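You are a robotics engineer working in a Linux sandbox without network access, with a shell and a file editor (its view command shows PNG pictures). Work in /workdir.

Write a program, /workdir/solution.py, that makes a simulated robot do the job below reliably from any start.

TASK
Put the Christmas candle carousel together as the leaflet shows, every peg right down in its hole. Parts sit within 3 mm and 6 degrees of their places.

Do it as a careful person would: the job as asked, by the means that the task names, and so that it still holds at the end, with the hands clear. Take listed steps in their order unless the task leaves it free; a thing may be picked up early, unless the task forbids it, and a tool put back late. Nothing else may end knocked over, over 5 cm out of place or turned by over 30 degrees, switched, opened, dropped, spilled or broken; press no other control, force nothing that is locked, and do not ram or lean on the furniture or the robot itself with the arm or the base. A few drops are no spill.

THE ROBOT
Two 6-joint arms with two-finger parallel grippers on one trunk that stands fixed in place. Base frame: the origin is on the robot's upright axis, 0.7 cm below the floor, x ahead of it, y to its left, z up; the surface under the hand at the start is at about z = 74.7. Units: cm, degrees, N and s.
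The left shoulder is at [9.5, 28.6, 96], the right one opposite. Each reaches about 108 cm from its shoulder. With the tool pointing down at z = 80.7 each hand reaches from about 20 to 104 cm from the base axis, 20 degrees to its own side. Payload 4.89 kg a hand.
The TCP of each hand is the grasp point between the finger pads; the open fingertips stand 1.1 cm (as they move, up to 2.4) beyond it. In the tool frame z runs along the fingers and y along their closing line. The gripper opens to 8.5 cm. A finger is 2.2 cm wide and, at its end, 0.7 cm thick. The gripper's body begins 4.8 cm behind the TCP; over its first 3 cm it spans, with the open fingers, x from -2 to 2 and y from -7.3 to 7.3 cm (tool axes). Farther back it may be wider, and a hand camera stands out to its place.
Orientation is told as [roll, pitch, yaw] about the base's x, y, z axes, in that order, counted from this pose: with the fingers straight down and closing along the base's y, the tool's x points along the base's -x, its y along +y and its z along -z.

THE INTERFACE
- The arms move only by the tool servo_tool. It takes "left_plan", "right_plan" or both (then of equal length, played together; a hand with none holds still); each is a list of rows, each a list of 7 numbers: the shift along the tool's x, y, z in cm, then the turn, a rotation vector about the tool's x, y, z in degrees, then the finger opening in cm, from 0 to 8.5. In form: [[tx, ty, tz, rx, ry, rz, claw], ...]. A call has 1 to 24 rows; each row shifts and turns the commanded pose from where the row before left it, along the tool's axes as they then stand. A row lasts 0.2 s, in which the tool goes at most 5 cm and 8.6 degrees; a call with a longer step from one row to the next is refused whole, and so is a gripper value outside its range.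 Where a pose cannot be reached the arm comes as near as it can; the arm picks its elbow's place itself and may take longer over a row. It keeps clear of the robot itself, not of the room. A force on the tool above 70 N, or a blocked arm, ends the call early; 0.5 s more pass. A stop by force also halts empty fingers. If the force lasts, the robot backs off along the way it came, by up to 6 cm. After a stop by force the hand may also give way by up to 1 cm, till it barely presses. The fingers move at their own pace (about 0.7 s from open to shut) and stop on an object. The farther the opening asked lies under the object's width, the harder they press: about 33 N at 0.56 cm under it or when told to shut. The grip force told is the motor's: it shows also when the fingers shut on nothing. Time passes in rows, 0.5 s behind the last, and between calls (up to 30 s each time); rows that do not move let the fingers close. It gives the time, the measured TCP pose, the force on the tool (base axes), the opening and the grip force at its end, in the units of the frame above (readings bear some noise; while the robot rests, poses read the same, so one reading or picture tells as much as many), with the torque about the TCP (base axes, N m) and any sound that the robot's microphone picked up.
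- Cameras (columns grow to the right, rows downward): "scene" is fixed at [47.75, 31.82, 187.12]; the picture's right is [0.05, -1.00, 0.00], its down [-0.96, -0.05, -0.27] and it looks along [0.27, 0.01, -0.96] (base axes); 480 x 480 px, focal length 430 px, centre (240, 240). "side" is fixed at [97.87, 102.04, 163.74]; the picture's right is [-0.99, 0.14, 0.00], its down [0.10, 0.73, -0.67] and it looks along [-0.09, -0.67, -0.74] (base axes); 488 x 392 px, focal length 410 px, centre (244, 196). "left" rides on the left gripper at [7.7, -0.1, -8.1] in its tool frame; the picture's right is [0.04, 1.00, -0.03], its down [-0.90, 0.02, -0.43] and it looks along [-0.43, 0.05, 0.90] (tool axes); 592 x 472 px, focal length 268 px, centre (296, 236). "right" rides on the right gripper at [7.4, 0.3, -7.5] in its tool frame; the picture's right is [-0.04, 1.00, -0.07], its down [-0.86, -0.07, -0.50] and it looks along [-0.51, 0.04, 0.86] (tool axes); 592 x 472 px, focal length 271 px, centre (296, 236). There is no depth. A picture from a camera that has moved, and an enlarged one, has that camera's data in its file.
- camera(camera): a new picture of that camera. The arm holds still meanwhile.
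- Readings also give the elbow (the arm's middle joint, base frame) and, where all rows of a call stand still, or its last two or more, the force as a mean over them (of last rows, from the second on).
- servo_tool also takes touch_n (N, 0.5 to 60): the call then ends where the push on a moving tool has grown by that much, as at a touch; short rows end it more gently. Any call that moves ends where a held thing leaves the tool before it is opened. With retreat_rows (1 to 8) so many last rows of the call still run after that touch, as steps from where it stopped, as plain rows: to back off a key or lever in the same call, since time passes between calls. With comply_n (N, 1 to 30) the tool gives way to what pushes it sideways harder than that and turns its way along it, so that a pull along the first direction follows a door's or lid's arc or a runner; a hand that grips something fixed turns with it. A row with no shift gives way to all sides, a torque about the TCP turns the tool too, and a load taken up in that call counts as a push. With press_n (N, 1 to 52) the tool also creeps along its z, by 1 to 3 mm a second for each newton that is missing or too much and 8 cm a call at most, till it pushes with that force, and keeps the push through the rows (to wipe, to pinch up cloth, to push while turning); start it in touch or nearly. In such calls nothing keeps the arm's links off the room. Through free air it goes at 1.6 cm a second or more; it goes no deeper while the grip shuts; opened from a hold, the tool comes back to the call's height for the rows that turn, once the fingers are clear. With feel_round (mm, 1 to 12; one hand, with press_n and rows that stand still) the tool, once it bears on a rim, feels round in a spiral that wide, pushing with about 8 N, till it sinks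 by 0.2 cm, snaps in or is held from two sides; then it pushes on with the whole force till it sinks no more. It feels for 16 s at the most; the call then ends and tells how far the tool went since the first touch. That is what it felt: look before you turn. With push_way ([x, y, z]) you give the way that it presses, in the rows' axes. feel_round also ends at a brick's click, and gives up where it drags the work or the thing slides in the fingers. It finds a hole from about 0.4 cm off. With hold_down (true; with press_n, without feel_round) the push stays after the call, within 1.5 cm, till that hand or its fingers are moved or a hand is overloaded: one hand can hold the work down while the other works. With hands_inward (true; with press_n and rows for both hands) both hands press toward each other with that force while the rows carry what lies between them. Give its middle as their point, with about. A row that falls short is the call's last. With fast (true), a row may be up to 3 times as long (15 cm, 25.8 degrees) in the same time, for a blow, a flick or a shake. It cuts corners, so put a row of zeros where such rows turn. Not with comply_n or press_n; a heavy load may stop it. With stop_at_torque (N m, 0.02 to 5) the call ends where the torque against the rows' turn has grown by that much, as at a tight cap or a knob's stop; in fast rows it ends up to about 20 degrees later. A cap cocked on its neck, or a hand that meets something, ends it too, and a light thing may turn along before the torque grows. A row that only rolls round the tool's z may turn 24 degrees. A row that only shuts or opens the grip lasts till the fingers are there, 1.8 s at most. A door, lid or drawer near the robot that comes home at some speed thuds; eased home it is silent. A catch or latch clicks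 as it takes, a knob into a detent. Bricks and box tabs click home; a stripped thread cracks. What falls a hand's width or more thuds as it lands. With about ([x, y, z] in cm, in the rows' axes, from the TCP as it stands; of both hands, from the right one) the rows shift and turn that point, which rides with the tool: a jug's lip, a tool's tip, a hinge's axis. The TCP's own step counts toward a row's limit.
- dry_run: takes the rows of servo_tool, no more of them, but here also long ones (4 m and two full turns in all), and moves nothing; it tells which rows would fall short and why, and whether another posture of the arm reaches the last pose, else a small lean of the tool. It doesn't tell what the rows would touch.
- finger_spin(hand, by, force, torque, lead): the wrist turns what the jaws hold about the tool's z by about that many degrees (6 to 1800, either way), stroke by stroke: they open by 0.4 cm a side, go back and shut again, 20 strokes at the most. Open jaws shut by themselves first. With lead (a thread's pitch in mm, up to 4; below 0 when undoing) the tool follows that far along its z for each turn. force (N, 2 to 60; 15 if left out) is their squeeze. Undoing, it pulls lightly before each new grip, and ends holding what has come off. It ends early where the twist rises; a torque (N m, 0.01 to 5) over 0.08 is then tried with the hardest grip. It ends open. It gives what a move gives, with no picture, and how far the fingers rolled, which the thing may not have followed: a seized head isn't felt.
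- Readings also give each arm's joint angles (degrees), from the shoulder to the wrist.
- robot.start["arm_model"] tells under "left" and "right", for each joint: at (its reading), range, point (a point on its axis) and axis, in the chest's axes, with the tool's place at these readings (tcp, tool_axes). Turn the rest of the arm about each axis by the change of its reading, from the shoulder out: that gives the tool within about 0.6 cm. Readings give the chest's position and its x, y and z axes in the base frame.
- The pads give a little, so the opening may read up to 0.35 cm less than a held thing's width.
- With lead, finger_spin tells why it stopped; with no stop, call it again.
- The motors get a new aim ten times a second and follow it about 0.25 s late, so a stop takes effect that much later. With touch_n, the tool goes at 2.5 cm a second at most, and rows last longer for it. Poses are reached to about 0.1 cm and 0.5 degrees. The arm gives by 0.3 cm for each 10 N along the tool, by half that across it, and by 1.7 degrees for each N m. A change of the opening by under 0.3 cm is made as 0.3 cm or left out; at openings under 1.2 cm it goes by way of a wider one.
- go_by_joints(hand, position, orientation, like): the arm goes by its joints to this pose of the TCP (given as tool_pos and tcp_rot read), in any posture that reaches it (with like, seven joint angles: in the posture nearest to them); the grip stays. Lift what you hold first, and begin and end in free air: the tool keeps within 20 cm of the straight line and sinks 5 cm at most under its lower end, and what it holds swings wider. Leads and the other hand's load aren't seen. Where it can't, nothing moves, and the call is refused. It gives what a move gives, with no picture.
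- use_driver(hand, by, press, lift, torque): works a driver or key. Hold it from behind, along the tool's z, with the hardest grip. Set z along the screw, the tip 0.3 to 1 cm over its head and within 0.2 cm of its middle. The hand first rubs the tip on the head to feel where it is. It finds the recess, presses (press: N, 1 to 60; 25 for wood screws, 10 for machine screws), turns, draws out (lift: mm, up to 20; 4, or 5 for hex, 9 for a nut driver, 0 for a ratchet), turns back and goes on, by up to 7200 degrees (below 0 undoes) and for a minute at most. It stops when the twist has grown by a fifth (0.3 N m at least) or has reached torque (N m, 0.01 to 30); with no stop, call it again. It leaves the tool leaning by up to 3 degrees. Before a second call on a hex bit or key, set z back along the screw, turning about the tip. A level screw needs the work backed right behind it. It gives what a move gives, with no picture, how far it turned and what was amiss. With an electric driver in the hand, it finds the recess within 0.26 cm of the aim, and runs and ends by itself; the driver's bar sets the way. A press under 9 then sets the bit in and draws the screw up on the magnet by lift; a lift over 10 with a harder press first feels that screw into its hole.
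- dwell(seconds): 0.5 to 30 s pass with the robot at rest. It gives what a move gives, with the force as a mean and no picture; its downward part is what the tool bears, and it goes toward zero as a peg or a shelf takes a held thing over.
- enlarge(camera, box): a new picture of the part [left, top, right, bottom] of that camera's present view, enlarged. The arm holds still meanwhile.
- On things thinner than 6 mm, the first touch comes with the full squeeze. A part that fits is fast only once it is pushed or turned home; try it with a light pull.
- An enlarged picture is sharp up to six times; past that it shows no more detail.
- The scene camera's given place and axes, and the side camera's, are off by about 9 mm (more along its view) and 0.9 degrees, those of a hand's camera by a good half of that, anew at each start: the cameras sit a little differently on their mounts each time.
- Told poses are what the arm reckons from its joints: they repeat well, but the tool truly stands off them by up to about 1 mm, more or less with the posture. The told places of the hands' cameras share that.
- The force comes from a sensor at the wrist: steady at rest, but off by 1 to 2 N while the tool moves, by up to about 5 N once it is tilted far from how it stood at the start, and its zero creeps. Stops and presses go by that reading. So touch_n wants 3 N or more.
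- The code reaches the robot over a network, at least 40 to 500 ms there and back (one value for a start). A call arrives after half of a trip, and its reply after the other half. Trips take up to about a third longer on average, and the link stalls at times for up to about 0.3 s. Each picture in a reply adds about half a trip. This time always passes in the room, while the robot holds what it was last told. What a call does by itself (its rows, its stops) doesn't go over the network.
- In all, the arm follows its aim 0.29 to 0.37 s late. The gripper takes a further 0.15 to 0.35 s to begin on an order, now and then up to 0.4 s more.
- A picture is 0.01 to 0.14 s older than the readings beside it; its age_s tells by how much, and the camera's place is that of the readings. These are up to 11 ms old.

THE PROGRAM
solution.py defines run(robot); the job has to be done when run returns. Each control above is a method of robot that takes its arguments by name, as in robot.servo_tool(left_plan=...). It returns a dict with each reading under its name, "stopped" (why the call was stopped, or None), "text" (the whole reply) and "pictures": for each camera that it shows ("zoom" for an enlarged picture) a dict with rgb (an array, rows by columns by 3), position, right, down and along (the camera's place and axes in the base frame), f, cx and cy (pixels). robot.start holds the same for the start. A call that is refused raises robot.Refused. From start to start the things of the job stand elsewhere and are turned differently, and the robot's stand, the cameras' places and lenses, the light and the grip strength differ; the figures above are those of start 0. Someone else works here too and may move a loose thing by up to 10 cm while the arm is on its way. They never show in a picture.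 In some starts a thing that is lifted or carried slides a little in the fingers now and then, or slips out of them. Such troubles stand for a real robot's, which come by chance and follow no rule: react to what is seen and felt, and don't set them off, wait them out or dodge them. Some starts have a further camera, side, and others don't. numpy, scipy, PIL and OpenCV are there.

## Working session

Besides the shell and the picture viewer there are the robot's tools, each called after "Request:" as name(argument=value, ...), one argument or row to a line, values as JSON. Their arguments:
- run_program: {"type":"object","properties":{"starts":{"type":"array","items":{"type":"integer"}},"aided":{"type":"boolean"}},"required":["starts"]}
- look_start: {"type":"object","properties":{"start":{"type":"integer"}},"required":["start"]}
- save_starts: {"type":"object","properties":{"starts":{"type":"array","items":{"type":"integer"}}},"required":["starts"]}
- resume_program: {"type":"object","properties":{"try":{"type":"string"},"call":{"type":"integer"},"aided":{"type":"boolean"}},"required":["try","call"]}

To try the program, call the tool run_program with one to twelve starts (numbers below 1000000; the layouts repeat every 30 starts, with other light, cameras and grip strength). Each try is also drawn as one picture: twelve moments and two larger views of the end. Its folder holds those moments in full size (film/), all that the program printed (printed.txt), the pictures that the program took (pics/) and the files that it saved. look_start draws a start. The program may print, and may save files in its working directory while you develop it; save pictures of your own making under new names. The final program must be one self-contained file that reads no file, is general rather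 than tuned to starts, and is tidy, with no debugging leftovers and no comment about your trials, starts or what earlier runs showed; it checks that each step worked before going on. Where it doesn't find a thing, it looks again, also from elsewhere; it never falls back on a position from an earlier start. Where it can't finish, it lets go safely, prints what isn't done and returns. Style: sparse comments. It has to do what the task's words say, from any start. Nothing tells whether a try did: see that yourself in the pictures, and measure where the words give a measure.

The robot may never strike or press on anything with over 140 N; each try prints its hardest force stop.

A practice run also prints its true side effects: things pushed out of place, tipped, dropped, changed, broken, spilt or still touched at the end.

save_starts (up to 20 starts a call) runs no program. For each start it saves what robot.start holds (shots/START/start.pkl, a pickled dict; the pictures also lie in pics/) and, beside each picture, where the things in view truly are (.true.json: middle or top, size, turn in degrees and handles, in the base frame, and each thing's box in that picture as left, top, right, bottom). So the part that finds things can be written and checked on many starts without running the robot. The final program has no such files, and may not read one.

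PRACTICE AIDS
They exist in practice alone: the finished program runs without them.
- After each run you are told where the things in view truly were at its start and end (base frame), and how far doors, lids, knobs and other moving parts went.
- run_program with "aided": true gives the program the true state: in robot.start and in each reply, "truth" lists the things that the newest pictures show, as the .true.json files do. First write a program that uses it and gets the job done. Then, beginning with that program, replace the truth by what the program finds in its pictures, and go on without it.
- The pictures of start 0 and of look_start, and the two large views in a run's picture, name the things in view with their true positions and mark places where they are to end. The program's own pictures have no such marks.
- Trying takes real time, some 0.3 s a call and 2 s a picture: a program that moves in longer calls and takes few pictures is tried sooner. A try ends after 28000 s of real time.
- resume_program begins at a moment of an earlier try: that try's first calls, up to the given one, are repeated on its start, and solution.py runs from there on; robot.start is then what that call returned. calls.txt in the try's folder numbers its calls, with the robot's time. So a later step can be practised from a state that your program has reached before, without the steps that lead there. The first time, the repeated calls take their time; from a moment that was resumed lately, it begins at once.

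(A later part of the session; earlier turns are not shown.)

```bash
cd /workdir && cat src/a_core.py src/b_shapes.py src/c_view.py
```

```text
"""Assembles the candle carousel with the left hand while the right hand's camera watches from the side."""
import itertools
from functools import cached_property, lru_cache

import cv2
import numpy as np
from scipy import ndimage
from scipy.optimize import least_squares, linear_sum_assignment
from scipy.spatial import ConvexHull
from scipy.spatial.transform import Rotation

UP = np.array([0.0, 0.0, 1.0])
DOWNWARD = np.diag([-1.0, 1.0, -1.0])
RANDOM = np.random.default_rng(0)


class Setback(Exception):
    """A step did not work out."""


# ---------------------------------------------------------------- geometry

def norm(v):
    return np.linalg.norm(v, axis=-1)


def dot(a, b):
    return (a * b).sum(-1)


def unit(v):
    v = np.asarray(v, float)
    return v / np.maximum(norm(v), 1e-9)[..., None]


def turn(degrees):
    return cv2.Rodrigues(np.radians(np.asarray(degrees, float)))[0]


def turn_of(R):
    return Rotation.from_matrix(R).as_rotvec(degrees=True)


def angle(a, b):
    return np.degrees(np.arccos(np.clip(dot(unit(a), unit(b)), -1, 1)))


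def bearing(v):
    return np.degrees(np.arctan2(v[..., 1], v[..., 0]))


def heading(degrees):
    a = np.radians(degrees)
    return np.stack([np.cos(a), np.sin(a), 0 * a], -1)


def swing(a, b):
    """The least rotation that takes direction a to b."""
    return turn(unit(np.cross(a, b)) * angle(a, b))


def pose(p=(0, 0, 0), R=np.eye(3)):
    T = np.eye(4)
    T[:3, :3], T[:3, 3] = R, p
    return T


def inverse(T):
    return pose(-T[:3, 3] @ T[:3, :3], T[:3, :3].T)


def apply(T, points):
    return np.asarray(points, float) @ T[:3, :3].T + T[:3, 3]


def shifted(T, by):
    return pose(by) @ T


def spun(degrees):
    return pose(R=turn(UP * degrees))


def levelled(T):
    return pose(T[:3, 3], swing(T[:3, 2], UP) @ T[:3, :3])


def nudged(T, step):
    return T @ pose(step[:3], turn(step[3:]))


def offset(A, B):
    """The step that nudges pose A to pose B."""
    D = inverse(A) @ B
    return np.r_[D[:3, 3], turn_of(D[:3, :3])]


def grid(*axes):
    return np.stack(np.meshgrid(*axes, indexing="ij"), -1).reshape(-1, len(axes)).astype(float)


# ---------------------------------------------------------------- shapes
# Sizes are those of a kit whose base is 19 cm wide; the kit's scale is measured at each start.
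# A shape is a list of convex pieces, each a colour and its corner points, with z along the part's axis.

def lathe(*profile, at=(0, 0)):
    a = np.radians(np.arange(0, 360, 15))
    return np.vstack([np.c_[at[0] + r * np.cos(a), at[1] + r * np.sin(a), np.full(len(a), h)] for h, r in profile])


def slab(x, y, low, high):
    return grid([-x, x], [-y, y], [low, high])


def fourfold(x, y):
    return [(x, y), (-y, x), (-x, -y), (y, -x)]


# Hue, saturation and value of each colour: the middles, then the half ranges.
COLOURS = {"green": (130, 0.45, 0.35, 26, 0.18, 0.27), "red": (1, 0.76, 0.6, 12, 0.2, 0.42),
           "brass": (38, 0.83, 0.3, 15, 0.2, 0.28), "wood": (40, 0.4, 0.65, 18, 0.2, 0.36),
           "brown": (20, 0.55, 0.4, 12, 0.2, 0.3), "blue": (195, 0.45, 0.7, 28, 0.27, 0.33),
           "white": (0, 0, 0.8, 180, 0.2, 0.3), "hole": (0, 0.5, 0.1, 180, 0.5, 0.3)}
COLOUR_NAMES = list(COLOURS)
PEG = lathe((0, 0.19), (0.32, 0.38), (0.96, 0.38))
PILLAR_END = [PEG, lathe((0.96, 0.755), (2.1, 0.755), (2.4, 0.585)),
              lathe((2.4, 0.585), (2.7, 0.735), (2.83, 0.735), (3.13, 0.615))]
BLADE = np.array([(x, y * j, 0.08 * k) for x, y in ((1.3, 0.28), (8.8, 1.81), (9.38, 0.96)) for j, k in fourfold(1, 1)])
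RACKS = [(-26.44, 6.72 * i) for i in (-1.5, -0.5, 0.5, 1.5)]
RACK_HOLES = [[(x + 6.72 * i, y) for i in (-1.5, -0.5, 0.5, 1.5)] for x, y in RACKS]
HOLES = {"turntable": [(0, 0)], "pillar": fourfold(3.84, 3.84), "tree": fourfold(7.2, 0), "holder": fourfold(7.01, 7.01)}
PATTERN = np.array([(*h, 0) for holes in HOLES.values() for h in holes])
SHAPES = {
    "turntable": [("brass", lathe((0, 0.3), (0.2, 0.465), (1.01, 0.465))), ("brass", lathe((1.01, 1.13), (1.21, 1.13))),
                  ("red", lathe((1.21, 3.27), (1.82, 3.27))), ("wood", lathe((1.82, 0.665), (9.75, 0.665), (10.35, 0.36))),
                  ("brass", lathe((10.35, 0.28), (16.44, 0.28), (16.65, 0.14)))],
    "pillar": [("wood", p) for p in (*PILLAR_END, lathe((3.13, 0.615), (5, 0.72), (7, 0.72), (8.87, 0.615)),
                                     *(p * [1, 1, -1] + UP * 12 for p in PILLAR_END))],
    "tree": [("wood", PEG), ("brown", lathe((0.96, 0.665), (1.54, 0.665))),
             ("green", lathe((1.54, 1.19), (2.43, 1.19), (3.08, 0.69))),
             ("green", lathe((3.08, 0.93), (3.92, 0.93), (4.52, 0.54))),
             ("green", lathe((4.52, 0.665), (4.9, 0.665), (6.145, 0.09)))],
    "holder": [("brass", lathe((0, 0.24), (0.23, 0.38), (0.96, 0.38))),
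               ("brass", lathe((0.96, 1.04), (1.24, 1.44), (1.38, 1.44))), ("brass", lathe((1.38, 0.955), (2.685, 0.955))),
               ("hole", lathe((2.685, 0.71)))],
    "candle": [("red", lathe((0, 0.52), (0.28, 0.67), (5.66, 0.67), (6.335, 0.18)))],
    "roof": [("red", slab(4.98, 4.98, 0, 0.9)), ("wood", lathe((0.9, 1.34), (2.35, 1.34), (2.49, 1.22))),
             ("hole", lathe((2.49, 0.35))), *(("hole", lathe((0.9, 0.45), at=h)) for h in HOLES["pillar"])],
    "fan": [("red", lathe((0, 1.41), (2.55, 1.41))), ("brass", lathe((2.55, 0.75), (3.87, 0.75), (4.8, 0.2))),
            *(("wood", (BLADE @ turn([28.5, 0, 0]).T + UP * 1.28) @ turn(UP * a).T) for a in range(0, 360, 36))],
    "base": [("red", slab(9.47, 9.47, -1.92, -1.2)), ("wood", slab(8.93, 8.93, -1.2, 0)),
             *(("hole", lathe((0, 0.403 if any(h) else 0.5), at=h)) for h in PATTERN)],
    "mat": [("blue", np.vstack([slab(42.1, 13.4, -1.15, -0.5), slab(41.6, 12.9, -0.5, 0)])),
            ("brown", slab(2.46, 1.34, 0, 1.15) + (16.7, -8.65, 0)), ("brass", lathe((0, 0.3), (2.3, 0.3), at=(30.7, 0))),
            *(("brown", slab(12, 1.34, 0, 1.15) + (*at, 0)) for at in RACKS),
            *(("hole", lathe((1.15, 0.74 if i == 1 else 0.45), at=h)) for i, row in enumerate(RACK_HOLES) for h in row)],
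}
LEAFLET = [("white", np.array([(x, y - t, z) for x in (-21, 21) for y, z in ((0, 0.5), (-15, 26.5)) for t in (0, 0.2)]))]
ROUND = ("turntable", "pillar", "tree", "holder", "candle")


def fingertip(width):
    """How far beyond the TCP the fingertips stand at this opening."""
    return np.sqrt(5.715 ** 2 - (width / 2 - 0.55) ** 2) - 3.295


@lru_cache(maxsize=None)
def gripper(tenths):
    y, tip = tenths / 20, fingertip(tenths / 10)
    link = [(y + 0.15, tip - 3.9), (y + 1.4, tip - 3.7), (y + 3.2, tip - 5.2), (6.4 + y / 4, -7.3), (5.5, -9.5), (0.8, -9.5)]
    finger = [grid([-1.1, 1.1], [y, y + 0.7], [tip - 3.8, tip]), grid([-0.75, 0.75], [y + 0.7, y + 1.35], [tip - 3.8, tip - 0.6]),
              np.array([(x, *corner) for x in (-1.4, 1.4) for corner in link])]
    body = [slab(2, y + 1.6, -9.5, -4.6), lathe((-20, 4.5), (-9.2, 4.3))[::3], grid([-5.9, -3], [-2.1, 2.1], [-12.8, -8.2]),
            grid([3, 10.4], [-2, 2], [-15, -10]), grid([6, 10.4], [-2, 2], [-10, -7.8])]
    return Shape("gripper", [("grey", p) for p in [p * [1, side, 1] for p in finger for side in (1, -1)] + body])


class Piece:
    """A convex piece of a shape."""

    def __init__(self, colour, points):
        self.colour, self.points = colour, points
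        self.centre = (points.min(0) + points.max(0)) / 2
        self.radius = norm(points - self.centre).max()
        self.planes = None if colour == "hole" else np.unique(ConvexHull(points).equations.round(5), axis=0)

    def contains(self, points, margin):
        return self.planes is not None and (points @ self.planes[:, :3].T + self.planes[:, 3]).max(1).min() < margin

    def entry(self, eye, points):
        """How far along the way from the eye to each point the sight line enters the piece; inf if it never does."""
        rays = points - eye
        entries = np.full(len(rays), np.inf)
        if self.planes is not None:
            lead = self.centre - eye
            near = lead @ lead - (unit(rays) @ lead) ** 2 < self.radius ** 2
            rate = rays[near] @ self.planes[:, :3].T + 1e-12
            at = -(self.planes[:, :3] @ eye + self.planes[:, 3] + 0.015) / rate
            enter, leave = np.where(rate < 0, at, 0).max(1), np.where(rate > 0, at, np.inf).min(1)
            entries[near] = np.where((0 < enter) & (enter < leave), enter, np.inf)
        return entries

    def contour(self, eye, spacing):
        """Points along the piece's contour as seen from the eye, and their outward normals."""
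        seen = (self.points - eye) @ swing(UP, self.centre - eye + 1e-4)
        order = cv2.convexHull((seen[:, :2] / seen[:, 2:] * 1000).astype(np.float32), returnPoints=False)
        ring = self.points[order[:, 0]]
        sides = np.roll(ring, -1, 0) - ring
        normals = np.cross(sides, unit(ring - eye))
        lengths = norm(normals) + 1e-9
        ends = np.cumsum(lengths)
        count = int(np.clip(ends[-1] / spacing, 6, 160))
        marks = (np.arange(count) + 0.5) * ends[-1] / count
        i = np.searchsorted(ends, marks)
        return ring[i] + sides[i] * (1 - (ends[i] - marks) / lengths[i])[:, None], unit(normals[i])


class Shape:
    def __init__(self, kind, pieces, scale=1.0):
        self.kind, self.scale = kind, scale
        self.pieces = [Piece(colour, points * scale) for colour, points in pieces]
        self.points = np.vstack([p.points for p in self.pieces])
        self.centre = (self.points.min(0) + self.points.max(0)) / 2
        self.radius = norm(self.points - self.centre).max()
        self.height = self.points[:, 2].max()
        self.flip = pose(UP * self.height, DOWNWARD)

    @cached_property
    def skin(self):
        """Points spread over the surface."""
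        points = [self.points]
        for piece in self.pieces:
            if piece.colour != "hole":
                for corners in piece.points[ConvexHull(piece.points).simplices]:
                    points += [np.linspace(a, b, int(norm(a - b) / 0.7) + 2) for a, b in itertools.combinations(corners, 2)]
        points = np.vstack(points)
        return points[np.unique(np.round(points / 0.6), axis=0, return_index=True)[1]]

    @cached_property
    def templates(self):
        """Outlines from above and, for a round shape, from every 5 degrees on down its x side."""
        outlines = []
        for a in range(0, 181, 5) if self.kind in ROUND else [0]:
            outline = Thing(self).outline(self.centre + turn([0, a, 0]) @ UP * (50 + 2 * self.radius), 0.25)
            pick = np.linspace(0, len(outline[0]) - 1, 40 if self.kind in ROUND else 72).round().astype(int)
            outlines.append([values[pick] for values in outline])
        return [np.array(values) for values in zip(*outlines)]


class Thing:
    """A shape at a pose."""

    def __init__(self, shape, T=np.eye(4)):
        self.shape, self.kind, self.T = shape, shape.kind, T
        self.shown = self.support = 0.0

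    @property
    def centre(self):
        return apply(self.T, self.shape.centre)

    @property
    def points(self):
        return apply(self.T, self.shape.points)

    @property
    def axis(self):
        return self.T[:3, 2]

    @property
    def mark(self):
        return self.support * self.shown / (self.shown + 0.7)

    def overlaps(self, other):
        core = other.centre + np.outer([-0.2, 0, 0.2], other.axis) * other.shape.height
        return any(piece.contains(apply(inverse(self.T), core), 0.3) for piece in self.shape.pieces)

    def hides(self, eye, points):
        lead = self.centre - eye
        if not (lead @ lead - (unit(points - eye) @ lead) ** 2 < self.shape.radius ** 2).any():
            return np.zeros(len(points), bool)
        back = inverse(self.T)
        eye, points = apply(back, eye), apply(back, points)
        return np.any([piece.entry(eye, points) < 1 for piece in self.shape.pieces], 0)

    def outline(self, eye, spacing):
        """Points, normals and inner colours of the thing's edges that show from the eye."""
        local = apply(inverse(self.T), eye)
        contours = [piece.contour(local, spacing) for piece in self.shape.pieces]
        points, normals = (np.vstack(values) for values in zip(*contours))
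        colours = np.repeat([COLOUR_NAMES.index(p.colour) for p in self.shape.pieces], [len(c[0]) for c in contours])
        shown = np.ones(len(points), bool)
        for piece in self.shape.pieces:
            at, beside = piece.entry(local, np.vstack([points, points + 0.07 * normals])).reshape(2, -1)
            shown &= (at >= 1) & (np.isinf(beside) | (colours != COLOUR_NAMES.index(piece.colour)))
        return apply(self.T, points[shown]), normals[shown] @ self.T[:3, :3].T, colours[shown]


def joined(things):
    """The things as one, in the first one's frame."""
    back = inverse(things[0].T)
    pieces = [(p.colour, apply(back @ t.T, p.points)) for t in things for p in t.shape.pieces]
    return Thing(Shape("group", pieces), things[0].T)


# ---------------------------------------------------------------- pictures

class View:
    """A picture with its camera's pose; pixel centres lie at whole coordinates."""

    def __init__(self, rgb, T, f, centre, valid, doubt=0.04):
        self.rgb, self.T, self.f, self.centre = rgb, T, f, np.asarray(centre, float)
        self.size = np.array(rgb.shape[1::-1])
        self.valid, self.doubt = valid, doubt

    @property
    def eye(self):
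        return self.T[:3, 3]

    def moved(self, T):
        return View(self.rgb, T, self.f, self.centre, self.valid, self.doubt)

    def project(self, points):
        q = (points - self.eye) @ self.T[:3, :3]
        return q[..., :2] / np.maximum(q[..., 2:], 0.5) * self.f + self.centre

    def ground(self, pixels, z):
        d = (np.asarray(pixels, float) - self.centre) / self.f
        d = d @ self.T[:3, :2].T + self.T[:3, 2]
        return self.eye + d * (z - self.eye[2]) / np.minimum(d[..., 2:], -1e-3)

    def look_up(self, image, points):
        u, v = np.clip(self.project(points) + 0.5, 0, self.size - 1).astype(int).T
        return image[v, u]

    def sample(self, image, points):
        return cv2.remap(image, self.project(points).astype(np.float32), None, cv2.INTER_LINEAR)

    @cached_property
    def tones(self):
        return np.sqrt(self.rgb.astype(np.float32) + 10) * 23

    @cached_property
    def colours(self):
        """For each colour, how well each pixel has it."""
        hsv = cv2.cvtColor(cv2.blur(self.rgb, (2, 2)).astype(np.float32) / 255, cv2.COLOR_RGB2HSV)
        return np.array([(likeness(hsv, i) * 255).astype(np.uint8) for i in range(len(COLOURS))])

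    @cached_property
    def edges(self):
        """For eight directions, how near each pixel lies to a clear edge across that direction."""
        smooth = cv2.GaussianBlur(self.tones, (0, 0), 0.7)
        dx, dy = (cv2.Sobel(smooth, -1, *order, scale=1 / 8) for order in ((1, 0), (0, 1)))
        xx, yy, xy = (cv2.transform(a * b, np.ones((1, 3))) for a, b in ((dx, dx), (dy, dy), (dx, dy)))
        maps = []
        for a in np.arange(8) * np.pi / 4:
            along = ((xx - yy) * float(np.cos(a)) + xy * float(2 * np.sin(a))) / (xx + yy + 70)
            sharp = (np.maximum(along, 0) ** 2 * 255).astype(np.uint8)
            maps.append(sum(cv2.dilate(sharp, np.ones((k, k))) // 4 for k in (1, 3, 5, 9)))
        return np.array(maps)


def likeness(hsv, colour):
    """From 1, where the pixels have the colour of that number, to 0."""
    limits = np.array(list(COLOURS.values()), np.float32)[colour]
    off = abs(hsv - limits[..., :3])
    hue = np.minimum(off[..., 0], 360 - off[..., 0])
    excess = np.maximum((hue - limits[..., 3]) / 100, np.maximum(off[..., 1] - limits[..., 4], off[..., 2] - limits[..., 5]))
    return np.clip(1 - excess / 0.11, 0, 1)


def camera_pose(picture):
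    axes = np.array([picture["right"], picture["down"], picture["along"]]).T
    return pose(picture["position"], Rotation.from_matrix(axes).as_matrix())


class Camera:
    def __init__(self, robot, name, arm=None, doubt=0.04):
        self.robot, self.name, self.arm, self.doubt = robot, name, arm, doubt
        picture = robot.start["pictures"][name]
        self.lens = View(picture["rgb"], camera_pose(picture), picture["f"], (picture["cx"], picture["cy"]), None)
        self.mount = inverse(arm.tool) @ self.lens.T if arm else None
        self.error = np.eye(4)

    def shoot(self, points=None, zoom=None):
        """A view that holds the points: one enlarged picture or, at a given zoom, as many as it takes."""
        size = self.lens.size
        low, high = 0 * size, size
        if points is not None:
            T = self.arm.tool @ self.mount if self.arm else self.lens.T
            pixels = np.clip(self.lens.moved(T @ self.error).project(points), 0, size)
            low, high = pixels.min(0), pixels.max(0)
        tile = np.ceil(size / (zoom or min(6, (size / np.maximum(high - low, 1)).min())))
        count = np.maximum(np.ceil((high - low) / tile - 0.1), 1)
        first = np.clip(np.round((low + high - count * tile) / 2), 0, np.maximum(size - count * tile, 0))
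        tiles = [self.robot.enlarge(camera=self.name, box=[int(v) for v in (*corner, *(corner + tile))])["pictures"]["zoom"]
                 for corner in np.minimum(first + grid(*map(np.arange, count)) * tile, size - tile)]
        centres = np.array([(t["cx"], t["cy"]) for t in tiles])
        corners = np.round(centres.max(0) - centres).astype(int)
        height, width = tiles[0]["rgb"].shape[:2]
        rgb = np.zeros((corners[:, 1].max() + height, corners[:, 0].max() + width, 3), np.uint8)
        for t, (x, y) in zip(tiles, corners):
            rgb[y:y + height, x:x + width] = t["rgb"]
        valid = np.pad(np.ones(np.subtract(rgb.shape[:2], 6), np.uint8), 3)
        view = View(rgb, camera_pose(tiles[-1]) @ self.error, tiles[0]["f"], centres.max(0) - 0.5, valid, self.doubt)
        if self.arm:
            self.arm.tool = camera_pose(tiles[-1]) @ inverse(self.mount)
            for piece in self.arm.hand.shape.pieces[:7]:
                ring = cv2.convexHull(np.int32(view.project(apply(self.arm.tool, piece.points))))
                cv2.fillConvexPoly(valid, ring, 0)
                cv2.polylines(valid, [ring], True, 0, int(view.f / 60))
        return view


def dark_spots(view, z):
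    """Centres of the small dark spots that lie on something bright."""
    reach = int(view.f / (view.eye[2] - z) * 0.8) * 2 + 3
    grey = cv2.GaussianBlur(view.rgb[..., 1].astype(np.float32), (0, 0), 0.7)
    around = cv2.morphologyEx(grey, cv2.MORPH_CLOSE, np.ones((reach, reach)))
    ratio = grey / (around + 1)
    labels, _ = ndimage.label((ratio < 0.62) & (around > 70))
    spots = []
    for i, (rows, columns) in enumerate(ndimage.find_objects(labels), 1):
        box = np.s_[max(rows.start - 2, 0):rows.stop + 2, max(columns.start - 2, 0):columns.stop + 2]
        if 5 < min(labels[box].shape) and max(labels[box].shape) < reach + 6:
            weight = np.clip(0.75 - ratio[box], 0, 0.25) * ndimage.binary_dilation(labels[box] == i)
            spots.append(np.add(ndimage.center_of_mass(weight), (box[0].start, box[1].start))[::-1])
    return np.reshape(spots, (-1, 2))


def find_holes(view, z):
    """Pixels of the base's holes in the order of PATTERN (NaN where unseen), or None."""
    spots = dark_spots(view, z)
    flat = view.ground(spots, z) @ [1, 1j, 0]
    pattern = PATTERN @ [1, 1j, 0]
    best, found = 8.0, None
    for i, j in np.argwhere(abs(abs(flat[:, None] - flat) / abs(pattern[5]) - 1) < 0.2):
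        spin = (flat[j] - flat[i]) / pattern[5]
        gaps = abs((flat[i] + spin * pattern)[:, None] - flat)
        score = np.clip(1 - gaps.min(1) ** 2 / 1.5, 0, 1).sum()
        if score > best:
            best, found = score, np.where(gaps.min(1)[:, None] < 1, spots[gaps.argmin(1)], np.nan)
    return found


def board_guess(view, holes, z):
    """Level pose and scale of the base from its holes in one view."""
    seen = ~np.isnan(holes[:, 0])
    spin, middle = np.polyfit(PATTERN[seen] @ [1, 1j, 0], view.ground(holes[seen], z) @ [1, 1j, 0], 1)
    return pose([middle.real, middle.imag, z], turn(UP * np.angle(spin, deg=True))), abs(spin)


def hole_sighting(view, board):
    """Holes seen in the view: their places on a base that lies about as given, and their pixels."""
    holes = find_holes(view, board[2, 3])
    if holes is None:
        return None
    seen = ~np.isnan(holes[:, 0])
    quarter = np.round(offset(board, board_guess(view, holes, board[2, 3])[0])[5] / 90)
    return PATTERN[seen] @ turn(UP * 90 * quarter).T, holes[seen]


def calibrate(views, board, scale):
    """Finds the error of a hand camera's mount, and the base's pose and scale, from views of its holes."""
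    seen = [(v, *s) for v in views for s in [hole_sighting(v, board)] if s]
    if len(seen) < 4:
        raise Setback("the base's holes are not seen well enough")

    def misses(x):
        T, slips = nudged(board, x[6:12]), x[13:].reshape(-1, 6)
        pixels = [(v.moved(nudged(v.T, x[:6] + slip)).project(apply(T, P * x[12])) - q).ravel() / 0.3
                  for (v, P, q), slip in zip(seen, slips)]
        return np.concatenate([*pixels, (slips / 0.04).ravel(), x[:6] / 0.8])

    x = least_squares(misses, np.r_[np.zeros(12), scale, np.zeros(6 * len(seen))], loss="soft_l1", f_scale=2, max_nfev=60).x
    return nudged(np.eye(4), x[:6]), nudged(board, x[6:12]), x[12]
```

```bash
cd /workdir && cat src/d_fit.py src/e_arm.py
```

```text
# ---------------------------------------------------------------- fitting shapes to pictures

FREE = (2, 2, 2, 25, 25, 25)
FLAT = (2, 2, 0.04, 0, 0, 5)


def edge_offsets(view, points, normals, colours, reach):
    """How far outward of each outline point the picture's edge lies, and how clear that edge is."""
    pixel = max(norm(points - view.eye).mean() / view.f, 0.03)
    step = max(pixel / 2, reach / 20)
    steps = np.arange(-int(reach / step) - 6, int(reach / step) + 7) * step
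    lines = points[:, None] + steps[:, None] * normals[:, None]
    slope = norm(ndimage.gaussian_filter1d(view.sample(view.tones, lines), 1.6, axis=1, order=1)) * 2
    rgb = cv2.blur(view.sample(view.rgb, lines - (pixel + 0.06) * normals[:, None]), (3, 1))
    inner = likeness(cv2.cvtColor(rgb.astype(np.float32) / 255, cv2.COLOR_RGB2HSV), colours[:, None])
    peak = (slope >= np.roll(slope, 1, 1)) & (slope > np.roll(slope, -1, 1)) & (abs(steps) <= reach)
    merit = peak * slope / (slope + 25) * (0.3 + 0.7 * inner) * (1 - 0.6 * (steps / reach) ** 2)
    rows, best = np.arange(len(points)), merit[:, 1:-1].argmax(1) + 1
    before, at, after = (slope[rows, best + i] for i in (-1, 0, 1))
    offsets = steps[best] + step * np.clip((after - before) / (4 * at - 2 * (before + after) + 1e-6), -0.5, 0.5)
    return offsets, peak[rows, best] * at ** 2 / (at ** 2 + 30) * (0.3 + 0.7 * inner[rows, best])


def fit(thing, views, others=(), reaches=(0.6, 0.35, 0.2), play=FREE):
    """Moves the thing, by about play in its own axes, till its outline lies on the views' edges; gives a mark.

    Notes on the thing how many outlines' worth of it show, and the share of that which the edges support.
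    """
    start, stiffness = thing.T, 1 / (np.square(play) + 1e-9)
    for reach in reaches:
        rows = [np.zeros((0, 11))]
        for view in views:
            points, normals, colours = thing.outline(view.eye, 0.2)
            shown = view.look_up(view.valid, points) > 0
            for other in others:
                if other is not thing:
                    shown[shown] = ~other.hides(view.eye, points[shown])
            if shown.sum() > 4:
                points, normals = points[shown], normals[shown]
                offsets, clear = edge_offsets(view, points, normals, colours[shown], reach)
                blur = np.hypot(view.doubt, norm(points - view.eye) / view.f / 2)
                points, normals = apply(inverse(thing.T), points), normals @ thing.T[:3, :3]
                rows.append(np.c_[normals, np.radians(np.cross(points, normals)), offsets, clear, blur,
                                  clear / blur ** 2 / (1 + len(points) / 40), np.full(len(points), 1 / len(shown))])
        rows = np.vstack(rows)
        slopes, (offsets, clear, blur, weights, share) = rows[:, :6], rows[:, 6:].T
        misses, pull = offsets, stiffness * offset(thing.T, start)
        for width in np.geomspace(reach, reach / 4, 6):
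            weighted = slopes.T * weights / (1 + (misses / np.maximum(width, blur)) ** 2) ** 2
            step = np.linalg.solve(weighted @ slopes + np.diag(stiffness), weighted @ offsets + pull)
            misses = offsets - slopes @ step
        thing.T = nudged(thing.T, step * [1, 1, 1, 1, 1, thing.kind not in ROUND])
    thing.shown = share.sum()
    thing.support = (share * clear * np.exp(-(misses / blur / 2) ** 2)).sum() / (thing.shown + 1e-3)
    return thing.mark


def refit(thing, views, others, steps, enough=1.0, **options):
    """Fits the thing from each of several steps away, and keeps the best."""
    tried = []
    for step in steps:
        tried.append(Thing(thing.shape, nudged(thing.T @ pose(thing.shape.centre), step) @ pose(-thing.shape.centre)))
        fit(tried[-1], views, [other for other in others if other is not thing], **options)
        if tried[-1].support > enough:
            break
    best = max(tried, key=lambda t: t.mark)
    thing.T, thing.shown, thing.support = best.T, best.shown, best.support
    return thing.mark


def aligned(view, group, others=(), steps=(np.zeros(6),), **options):
    """The view with its camera moved so that it agrees with a thing whose pose is known."""
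    twin = Thing(group.shape, group.T)
    refit(twin, [view], others, steps, **options)
    return view.moved(group.T @ inverse(twin.T) @ view.T)


def rate(shape, guesses, views):
    """A quick mark, from 0 to 1, for each of many guesses: a centre, a z axis and a y axis."""
    points, normals, colours = shape.templates
    both = np.concatenate([points, points - 0.2 * normals], 1) - shape.centre
    both = np.concatenate([both, np.ones_like(both[..., :1])], 2).astype(np.float32).transpose(0, 2, 1)
    normals, count = normals.astype(np.float32).transpose(0, 2, 1), points.shape[1]
    total, seen = np.zeros(len(guesses)), np.full(len(guesses), 0.5)
    for view in views:
        inside = np.flatnonzero(view.look_up(view.valid, guesses[:, 0]))
        lens = np.array([[view.f, 0, view.centre[0] + 0.5], [0, view.f, view.centre[1] + 0.5], [0, 0, 1]]) @ view.T[:3, :3].T
        for i in np.array_split(inside, len(inside) // 1500 + 1):
            centre, axis, side = guesses[i].transpose(1, 0, 2)
            k = np.zeros(len(i), int)
            if shape.kind in ROUND:
                side = unit(np.cross(axis, view.eye - centre) + 1e-7)
                k = np.round(angle(axis, view.eye - centre) / 5).astype(int)
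            P = (lens @ np.stack([np.cross(side, axis), side, axis, centre - view.eye], 2)).astype(np.float32)
            q = P @ both[k]
            x, y = (np.clip(q[:, j] / np.maximum(q[:, 2], 1), 0, float(view.size[j] - 1)).astype(np.int32) for j in (0, 1))
            n = (P[:, :2, :3] - P[:, :2, 3:] / P[:, 2:, 3:] * P[:, 2:, :3]) @ normals[k]
            direction = (np.arctan2(n[:, 1], n[:, 0]) * np.float32(8 / np.pi) + np.float32(8.5)).astype(np.int32) & 7
            at, area = y * int(view.size[0]) + x, int(view.size.prod())
            edge = view.edges.take(direction * area + at[:, :count]).astype(np.float32)
            colour = view.colours.take(colours[k] * area + at[:, count:]).astype(np.float32)
            total[i] += ((edge + 40) * (colour + 50)).mean(1) / (295 * 305)
            seen[i] += 1
    return total / seen


def squared_up(centres, axes, sides):
    axes = unit(axes)
    return np.stack([centres, axes, unit(np.cross(axes, np.cross(sides, axes)))], -2)


def climb(shape, guesses, views, count, level):
    """Climbs from the best guesses to the best marks; gives up to count things, each lying otherwise."""
    def distinct(most):
        order = np.argsort(-marks)[:5000]
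        ends, picked = np.c_[guesses[order, 0], guesses[order, 1] * shape.radius], []
        while len(order) and len(picked) < most:
            picked.append(order[0])
            apart = norm(ends - ends[0]) > 1
            order, ends = order[apart], ends[apart]
        return guesses[picked]

    marks = rate(shape, guesses, views)
    guesses = distinct(16 * count)
    for spread in (0.5, 0.4, 0.3, 0.22, 0.15, 0.1):
        noise = RANDOM.normal(0, spread, (32, *guesses.shape)) / [[1], [shape.radius], [shape.radius]]
        noise[0] = 0
        if level:
            noise[..., 1, :] = noise[..., 2] = 0
        trials = squared_up(*np.moveaxis(guesses + noise, 2, 0))
        marks = rate(shape, trials.reshape(-1, 3, 3), views).reshape(32, -1)
        guesses, marks = trials[marks.argmax(0), np.arange(len(guesses))], marks.max(0)
    return [Thing(shape, pose(c, np.c_[np.cross(y, z), y, z]) @ pose(-shape.centre)) for c, z, y in distinct(count)]


def level_guesses(centres, bearings):
    return np.stack([centres, np.broadcast_to(UP, centres.shape), heading(bearings + 90)], 1)


def colour_guesses(shape, colour, views, space, levels, tries):
    """Guesses that rest on one of the levels, upright or not, with the pieces of that colour where the views show it."""
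    seen = np.array([view.look_up(view.valid, space) for view in views])
    votes = sum(s * (v.look_up(v.colours[COLOUR_NAMES.index(colour)], space) / 255) for s, v in zip(seen, views))
    spots = space[votes > 0.45 * np.maximum(seen.sum(0), 1.5)]
    corners = np.vstack([piece.points for piece in shape.pieces if piece.colour == colour])
    anchor = RANDOM.choice(corners[:, 2], (3, tries)).mean(0)[:, None] - shape.centre[2]
    axes = unit(RANDOM.normal(0, 1, (tries, 3)) * [1, 1, 0.5] + UP * RANDOM.choice([0, 0, 2, 1e3, 1e3], (tries, 1)))
    centres = RANDOM.choice(spots if len(spots) else space, tries) + RANDOM.normal(0, 0.3, (tries, 3)) - axes * anchor
    tilts = np.arange(0, 181, 5)
    depths = [((shape.centre - shape.points) @ turn([0, a, 0])[2]).max() for a in tilts]
    centres[:, 2] = RANDOM.choice(levels, tries) + np.interp(angle(axes, UP), tilts, depths)
    return squared_up(centres, axes, RANDOM.normal(0, 1, (tries, 3)))


def search(shape, guesses, views, known, floor, count=1, play=FREE):
    """Finds up to count things of the shape that lie on or near the floor, beside the known ones."""
    def possible(thing, slack):
        return -slack < thing.points[:, 2].min() - floor < 4 + slack and not any(t.overlaps(thing) for t in known + found)

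    found, options = [], climb(shape, guesses, views, 6 + 5 * count, play is FLAT)
    if shape.kind in ("holder", "candle"):
        options += [Thing(shape, t.T @ shape.flip) for t in options]
    for _ in range(count):
        options = [t for t in options if possible(t, 2)]
        marks = [fit(t, views, known + found, (0.2,) if found else (0.6, 0.35, 0.2), play)
                 * possible(t, 0.7) * (0.8 if t.axis[2] < -0.6 and t.kind != "pillar" else 1) for t in options]
        if not options or max(marks) < (0.33 if len(views) > 1 else 0.15):
            break
        found.append(options.pop(np.argmax(marks)))
    return found


# ---------------------------------------------------------------- the arms

ROOM_TO_TAKE, ROOM_TO_LEAVE = 1.6, 1.0


class Terrain:
    """The heights of the things' tops, widened by several margins."""
    CELL, CORNER, SIZE = 0.2, np.array([0, -70]), np.array([700, 900])
    MARGINS = (1, 2, 4, 7, 13)

    def __init__(self, things, floor):
        self.top = np.full(self.SIZE, floor, np.float32)
        for thing in things:
            for piece in thing.shape.pieces:
                self.stamp(piece, thing.T)

    def cells(self, points):
        return np.clip((points[..., :2] - self.CORNER) / self.CELL + 0.5, 0, self.SIZE - 1).astype(int)

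    def stamp(self, piece, T):
        cells, back = self.cells(apply(T, piece.points)), inverse(T)
        cells = grid(*map(np.arange, cells.min(0), cells.max(0) + 1)).astype(int)
        ground = np.c_[cells * self.CELL + self.CORNER, np.zeros(len(cells))]
        tops = 1e5 * (1 - piece.entry(apply(back, ground.mean(0) + UP * 1e5), apply(back, ground)))
        self.top[tuple(cells.T)] = np.maximum(self.top[tuple(cells.T)], tops)

    @cached_property
    def widened(self):
        maps = [self.top]
        for r in np.diff((0, *self.MARGINS)):
            maps.append(cv2.dilate(maps[-1], np.uint8(np.hypot(*np.ogrid[-r:r + 1, -r:r + 1]) < r + 0.45)))
        return np.stack(maps[1:], -1).reshape(-1, len(self.MARGINS))

    def height(self, points):
        return self.top[tuple(self.cells(points).T)]

    def gaps(self, points):
        """For each set of points and each margin, the least height of the points over the terrain."""
        return (points[..., 2:] - self.widened[self.cells(points) @ (self.SIZE[1], 1)]).min(-2)


def placed(poses, points):
    return points @ poses[:, :3, :3].transpose(0, 2, 1) + poses[:, None, :3, 3]


class Arm:
    def __init__(self, robot, side):
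        self.robot, self.side = robot, side
        self.read(robot.start)
        self.aim, self.claw = self.tool, 8.5
        self.held = self.origin = None
        model = robot.start["arm_model"][side]
        points, axes = np.array(model["point"]), np.array(model["axis"])
        flat = points - np.outer(points @ axes[1], axes[1])
        self.shoulder = points[0] + robot.start["chest position"]
        self.upper, self.fore = norm(flat[3] - flat[1]), norm(flat[4] - flat[3])
        self.aside = (points[5] - points[0]) @ axes[1]
        self.wrist = abs((points[6] - points[5]) @ axes[5])
        self.length = abs((model["tcp"] - points[5]) @ axes[6])

    def read(self, reply):
        R = Rotation.from_euler("xyz", reply[self.side + "_tcp_rot"], degrees=True).as_matrix()
        self.tool = pose(reply[self.side + "_tool_pos"], R @ DOWNWARD)
        self.width, self.force = reply[self.side + "_width"], np.array(reply[self.side + "_ft_force"])

    @property
    def hand(self):
        return Thing(gripper(round(self.width * 10)), self.tool)

    @property
    def load(self):
        return Thing(self.held.shape, self.tool @ self.held.T)

    def posture(self, T):
        """For tool poses: azimuth, pitch, roll and spin; the reach to spare; and the joints from the elbow on."""
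        x, z = T[..., :3, 0], T[..., :3, 2]
        last = T[..., :3, 3] - self.length * z - self.shoulder
        azimuth = bearing(last) - np.degrees(np.arcsin(self.aside / np.maximum(norm(last[..., :2]), 20)))
        ahead, across = heading(azimuth), heading(azimuth + 90)
        w = unit(np.cross(z, across))
        middle = last - self.wrist * w
        first = middle - self.aside * across
        span = norm(first)[..., None]
        along = np.minimum((span ** 2 + self.upper ** 2 - self.fore ** 2) / (2 * span), self.upper)
        elbow = unit(first) * along + np.cross(unit(first), across) * np.sqrt(self.upper ** 2 - along ** 2)
        pitch, spin = np.degrees([np.arctan2(w[..., 2], dot(w, ahead)), np.arctan2(dot(x, np.cross(z, w)), -dot(x, w))])
        angles = np.stack([azimuth, pitch, 90 - angle(z, across), spin], -1)
        return angles, self.upper + self.fore - span[..., 0], np.stack([elbow, first, middle, last], -2) + self.shoulder

    @staticmethod
    def attitude(azimuth, pitch, roll, spin):
        return turn(UP * azimuth) @ turn([0, -pitch, 0]) @ turn([roll, 0, 0]) @ turn(UP * spin) @ DOWNWARD

    def body(self, poses, width):
        """Points on the gripper and under the wrist and forearm, for each tool pose."""
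        joints = self.posture(poses)[2]
        blend = np.array([np.interp([0.55, 0.7, 0.85, 1, 1.33, 1.67, 2, 2.5, 3], range(4), row) for row in np.eye(4)]).T
        ball = np.vstack([heading(np.arange(0, 360, 45)) * 6 - UP * 4.5, heading(np.arange(0, 360, 120)) * 2.5 - UP * 7])
        links = ((blend @ joints)[:, :, None] + ball).reshape(len(poses), -1, 3)
        return np.concatenate([placed(poses, gripper(round(width * 10)).skin), links], 1)

    def within_reach(self, poses, pivot):
        """The poses, leaned toward the shoulder about a point of the tool as far as it takes to reach them."""
        poses = np.array(poses)
        for _ in range(60):
            angles, spare, _ = self.posture(poses)
            far = spare < 0.6
            if not far.any():
                break
            (azimuth, pitch), lack = angles[far, :2].T, np.minimum(0.63 - spare[far], 1.5)[:, None]
            point = placed(poses[far], pivot[None])[:, 0] - heading(azimuth) * lack * (pitch >= 48)[:, None]
            lean = Rotation.from_rotvec(heading(azimuth - 90) * lack * 1.5 * (pitch < 48)[:, None], degrees=True)
            poses[far, :3, :3] = lean.as_matrix() @ poses[far, :3, :3]
            poses[far, :3, 3] = point - poses[far, :3, :3] @ pivot
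        return poses

    def between(self, A, B, shares):
        a, b = self.posture(A)[0], self.posture(B)[0]
        poses = [pose(A[:3, 3] + (B[:3, 3] - A[:3, 3]) * s, self.attitude(*(a + (b - a) * s))) for s in shares]
        return self.within_reach(poses, self.held.T[:3, 3] if self.held else UP * 2)

    def leg(self, A, B, stride):
        """Poses that lead from A to B, gently at both ends."""
        for count in itertools.count(1):
            paces = np.minimum(np.minimum(np.arange(count), np.arange(count)[::-1]) + (0.4 if stride > 1 else 1), 1)
            poses = self.between(A, B, np.cumsum([0, *paces]) / paces.sum())
            steps = np.array([offset(a, b) for a, b in zip(poses, poses[1:])])
            if norm(steps[:, :3]).max() <= stride and norm(steps[:, 3:]).max() < 8.3:
                return list(poses[1:])
            if count > 150:
                raise Setback("there is no smooth way for the arm")

    def play(self, poses, restarts=2, **options):
        """Runs through the poses; tells why it stopped early, if it did."""
        chunk = np.array_split(poses, (len(poses) + 23) // 24)[0]
        rows = [[*offset(a, b).tolist(), float(self.claw)] for a, b in zip([self.aim, *chunk], chunk)]
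        reply = self.robot.servo_tool(**{self.side + "_plan": rows}, **options)
        self.read(reply)
        miss = offset(chunk[-1], self.tool)
        why = reply["stopped"] or ("it fell short" if norm(miss[:3]) > 1 or norm(miss[3:]) > 3 else None)
        self.aim = pose(self.tool[:3, 3], (chunk[-1] if norm(miss[3:]) < 1 else self.tool)[:3, :3]) if why else chunk[-1]
        if self.held and self.width < self.claw + 0.2:
            kind, self.held = self.held.kind, None
            raise Setback(f"the {kind} has slipped out of the fingers")
        if why and "left the tool" in why and restarts:
            return self.play(poses[np.argmin([norm(offset(self.tool, T)) for T in chunk]):], restarts - 1, **options)
        return why if why or len(chunk) == len(poses) else self.play(poses[len(chunk):], **options)

    def go(self, *goals, stride=4.8):
        why = self.play([p for a, b in zip((self.aim, *goals), goals) for p in self.leg(a, b, stride)])
        if why:
            raise Setback(f"the arm stopped: {why}")

    def travel(self, goal, terrain, claw=None):
        """Goes straight up, over whatever stands on the way, and straight down to the goal."""
        step = offset(self.aim, goal)
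        if norm(step[:3]) < 1 and norm(step[3:]) < 5 and claw is None:
            return self.go(goal)
        poses = self.between(self.aim, goal, np.linspace(0, 1, 30))
        points = self.body(poses, max(self.width, claw or 0))
        if self.held:
            points = np.concatenate([points, placed(poses @ self.held.T, self.held.shape.skin)], 1)
        height = (poses[:, 2, 3] - terrain.gaps(points)[:, -1]).max() + 2
        up, over = (shifted(T, UP * max(height - T[2, 3], 0)) for T in (self.aim, goal))
        if claw is not None and claw > self.claw and height > self.aim[2, 3]:
            self.go(up)
        self.claw = self.claw if claw is None else claw
        self.go(*[T for T, end in ((up, self.aim), (over, goal)) if T[2, 3] > end[2, 3] + 0.01], goal)

    def creep(self, goal, stride=1.0, **options):
        """A short move that brings the measured pose, not the commanded one, to the goal."""
        step = offset(self.tool, goal)
        count = int(max(norm(step[:3]) / stride, norm(step[3:]) / 4)) + 1
        return self.play([nudged(self.aim, step * (i + 1) / count) for i in range(count)], **options)

    def grip(self, claw):
        self.claw = claw
        self.play([self.aim])

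    def seize(self, part, width, slack=0.0):
        """Shuts the fingers on a part that should be that wide."""
        self.grip(max(width - 0.8, 0))
        if not 0.95 * width - 0.3 < self.width < 1.05 * width + 0.2 + slack:
            self.grip(min(max(width, self.width) + ROOM_TO_LEAVE, 8.5))
            raise Setback(f"the fingers missed the {part.kind}")
        self.held, self.origin = Thing(part.shape, inverse(self.tool) @ part.T), part.T

    def let_go(self):
        part, self.held = self.load, None
        self.grip(min(self.width + ROOM_TO_LEAVE, 8.5))
        return part
```

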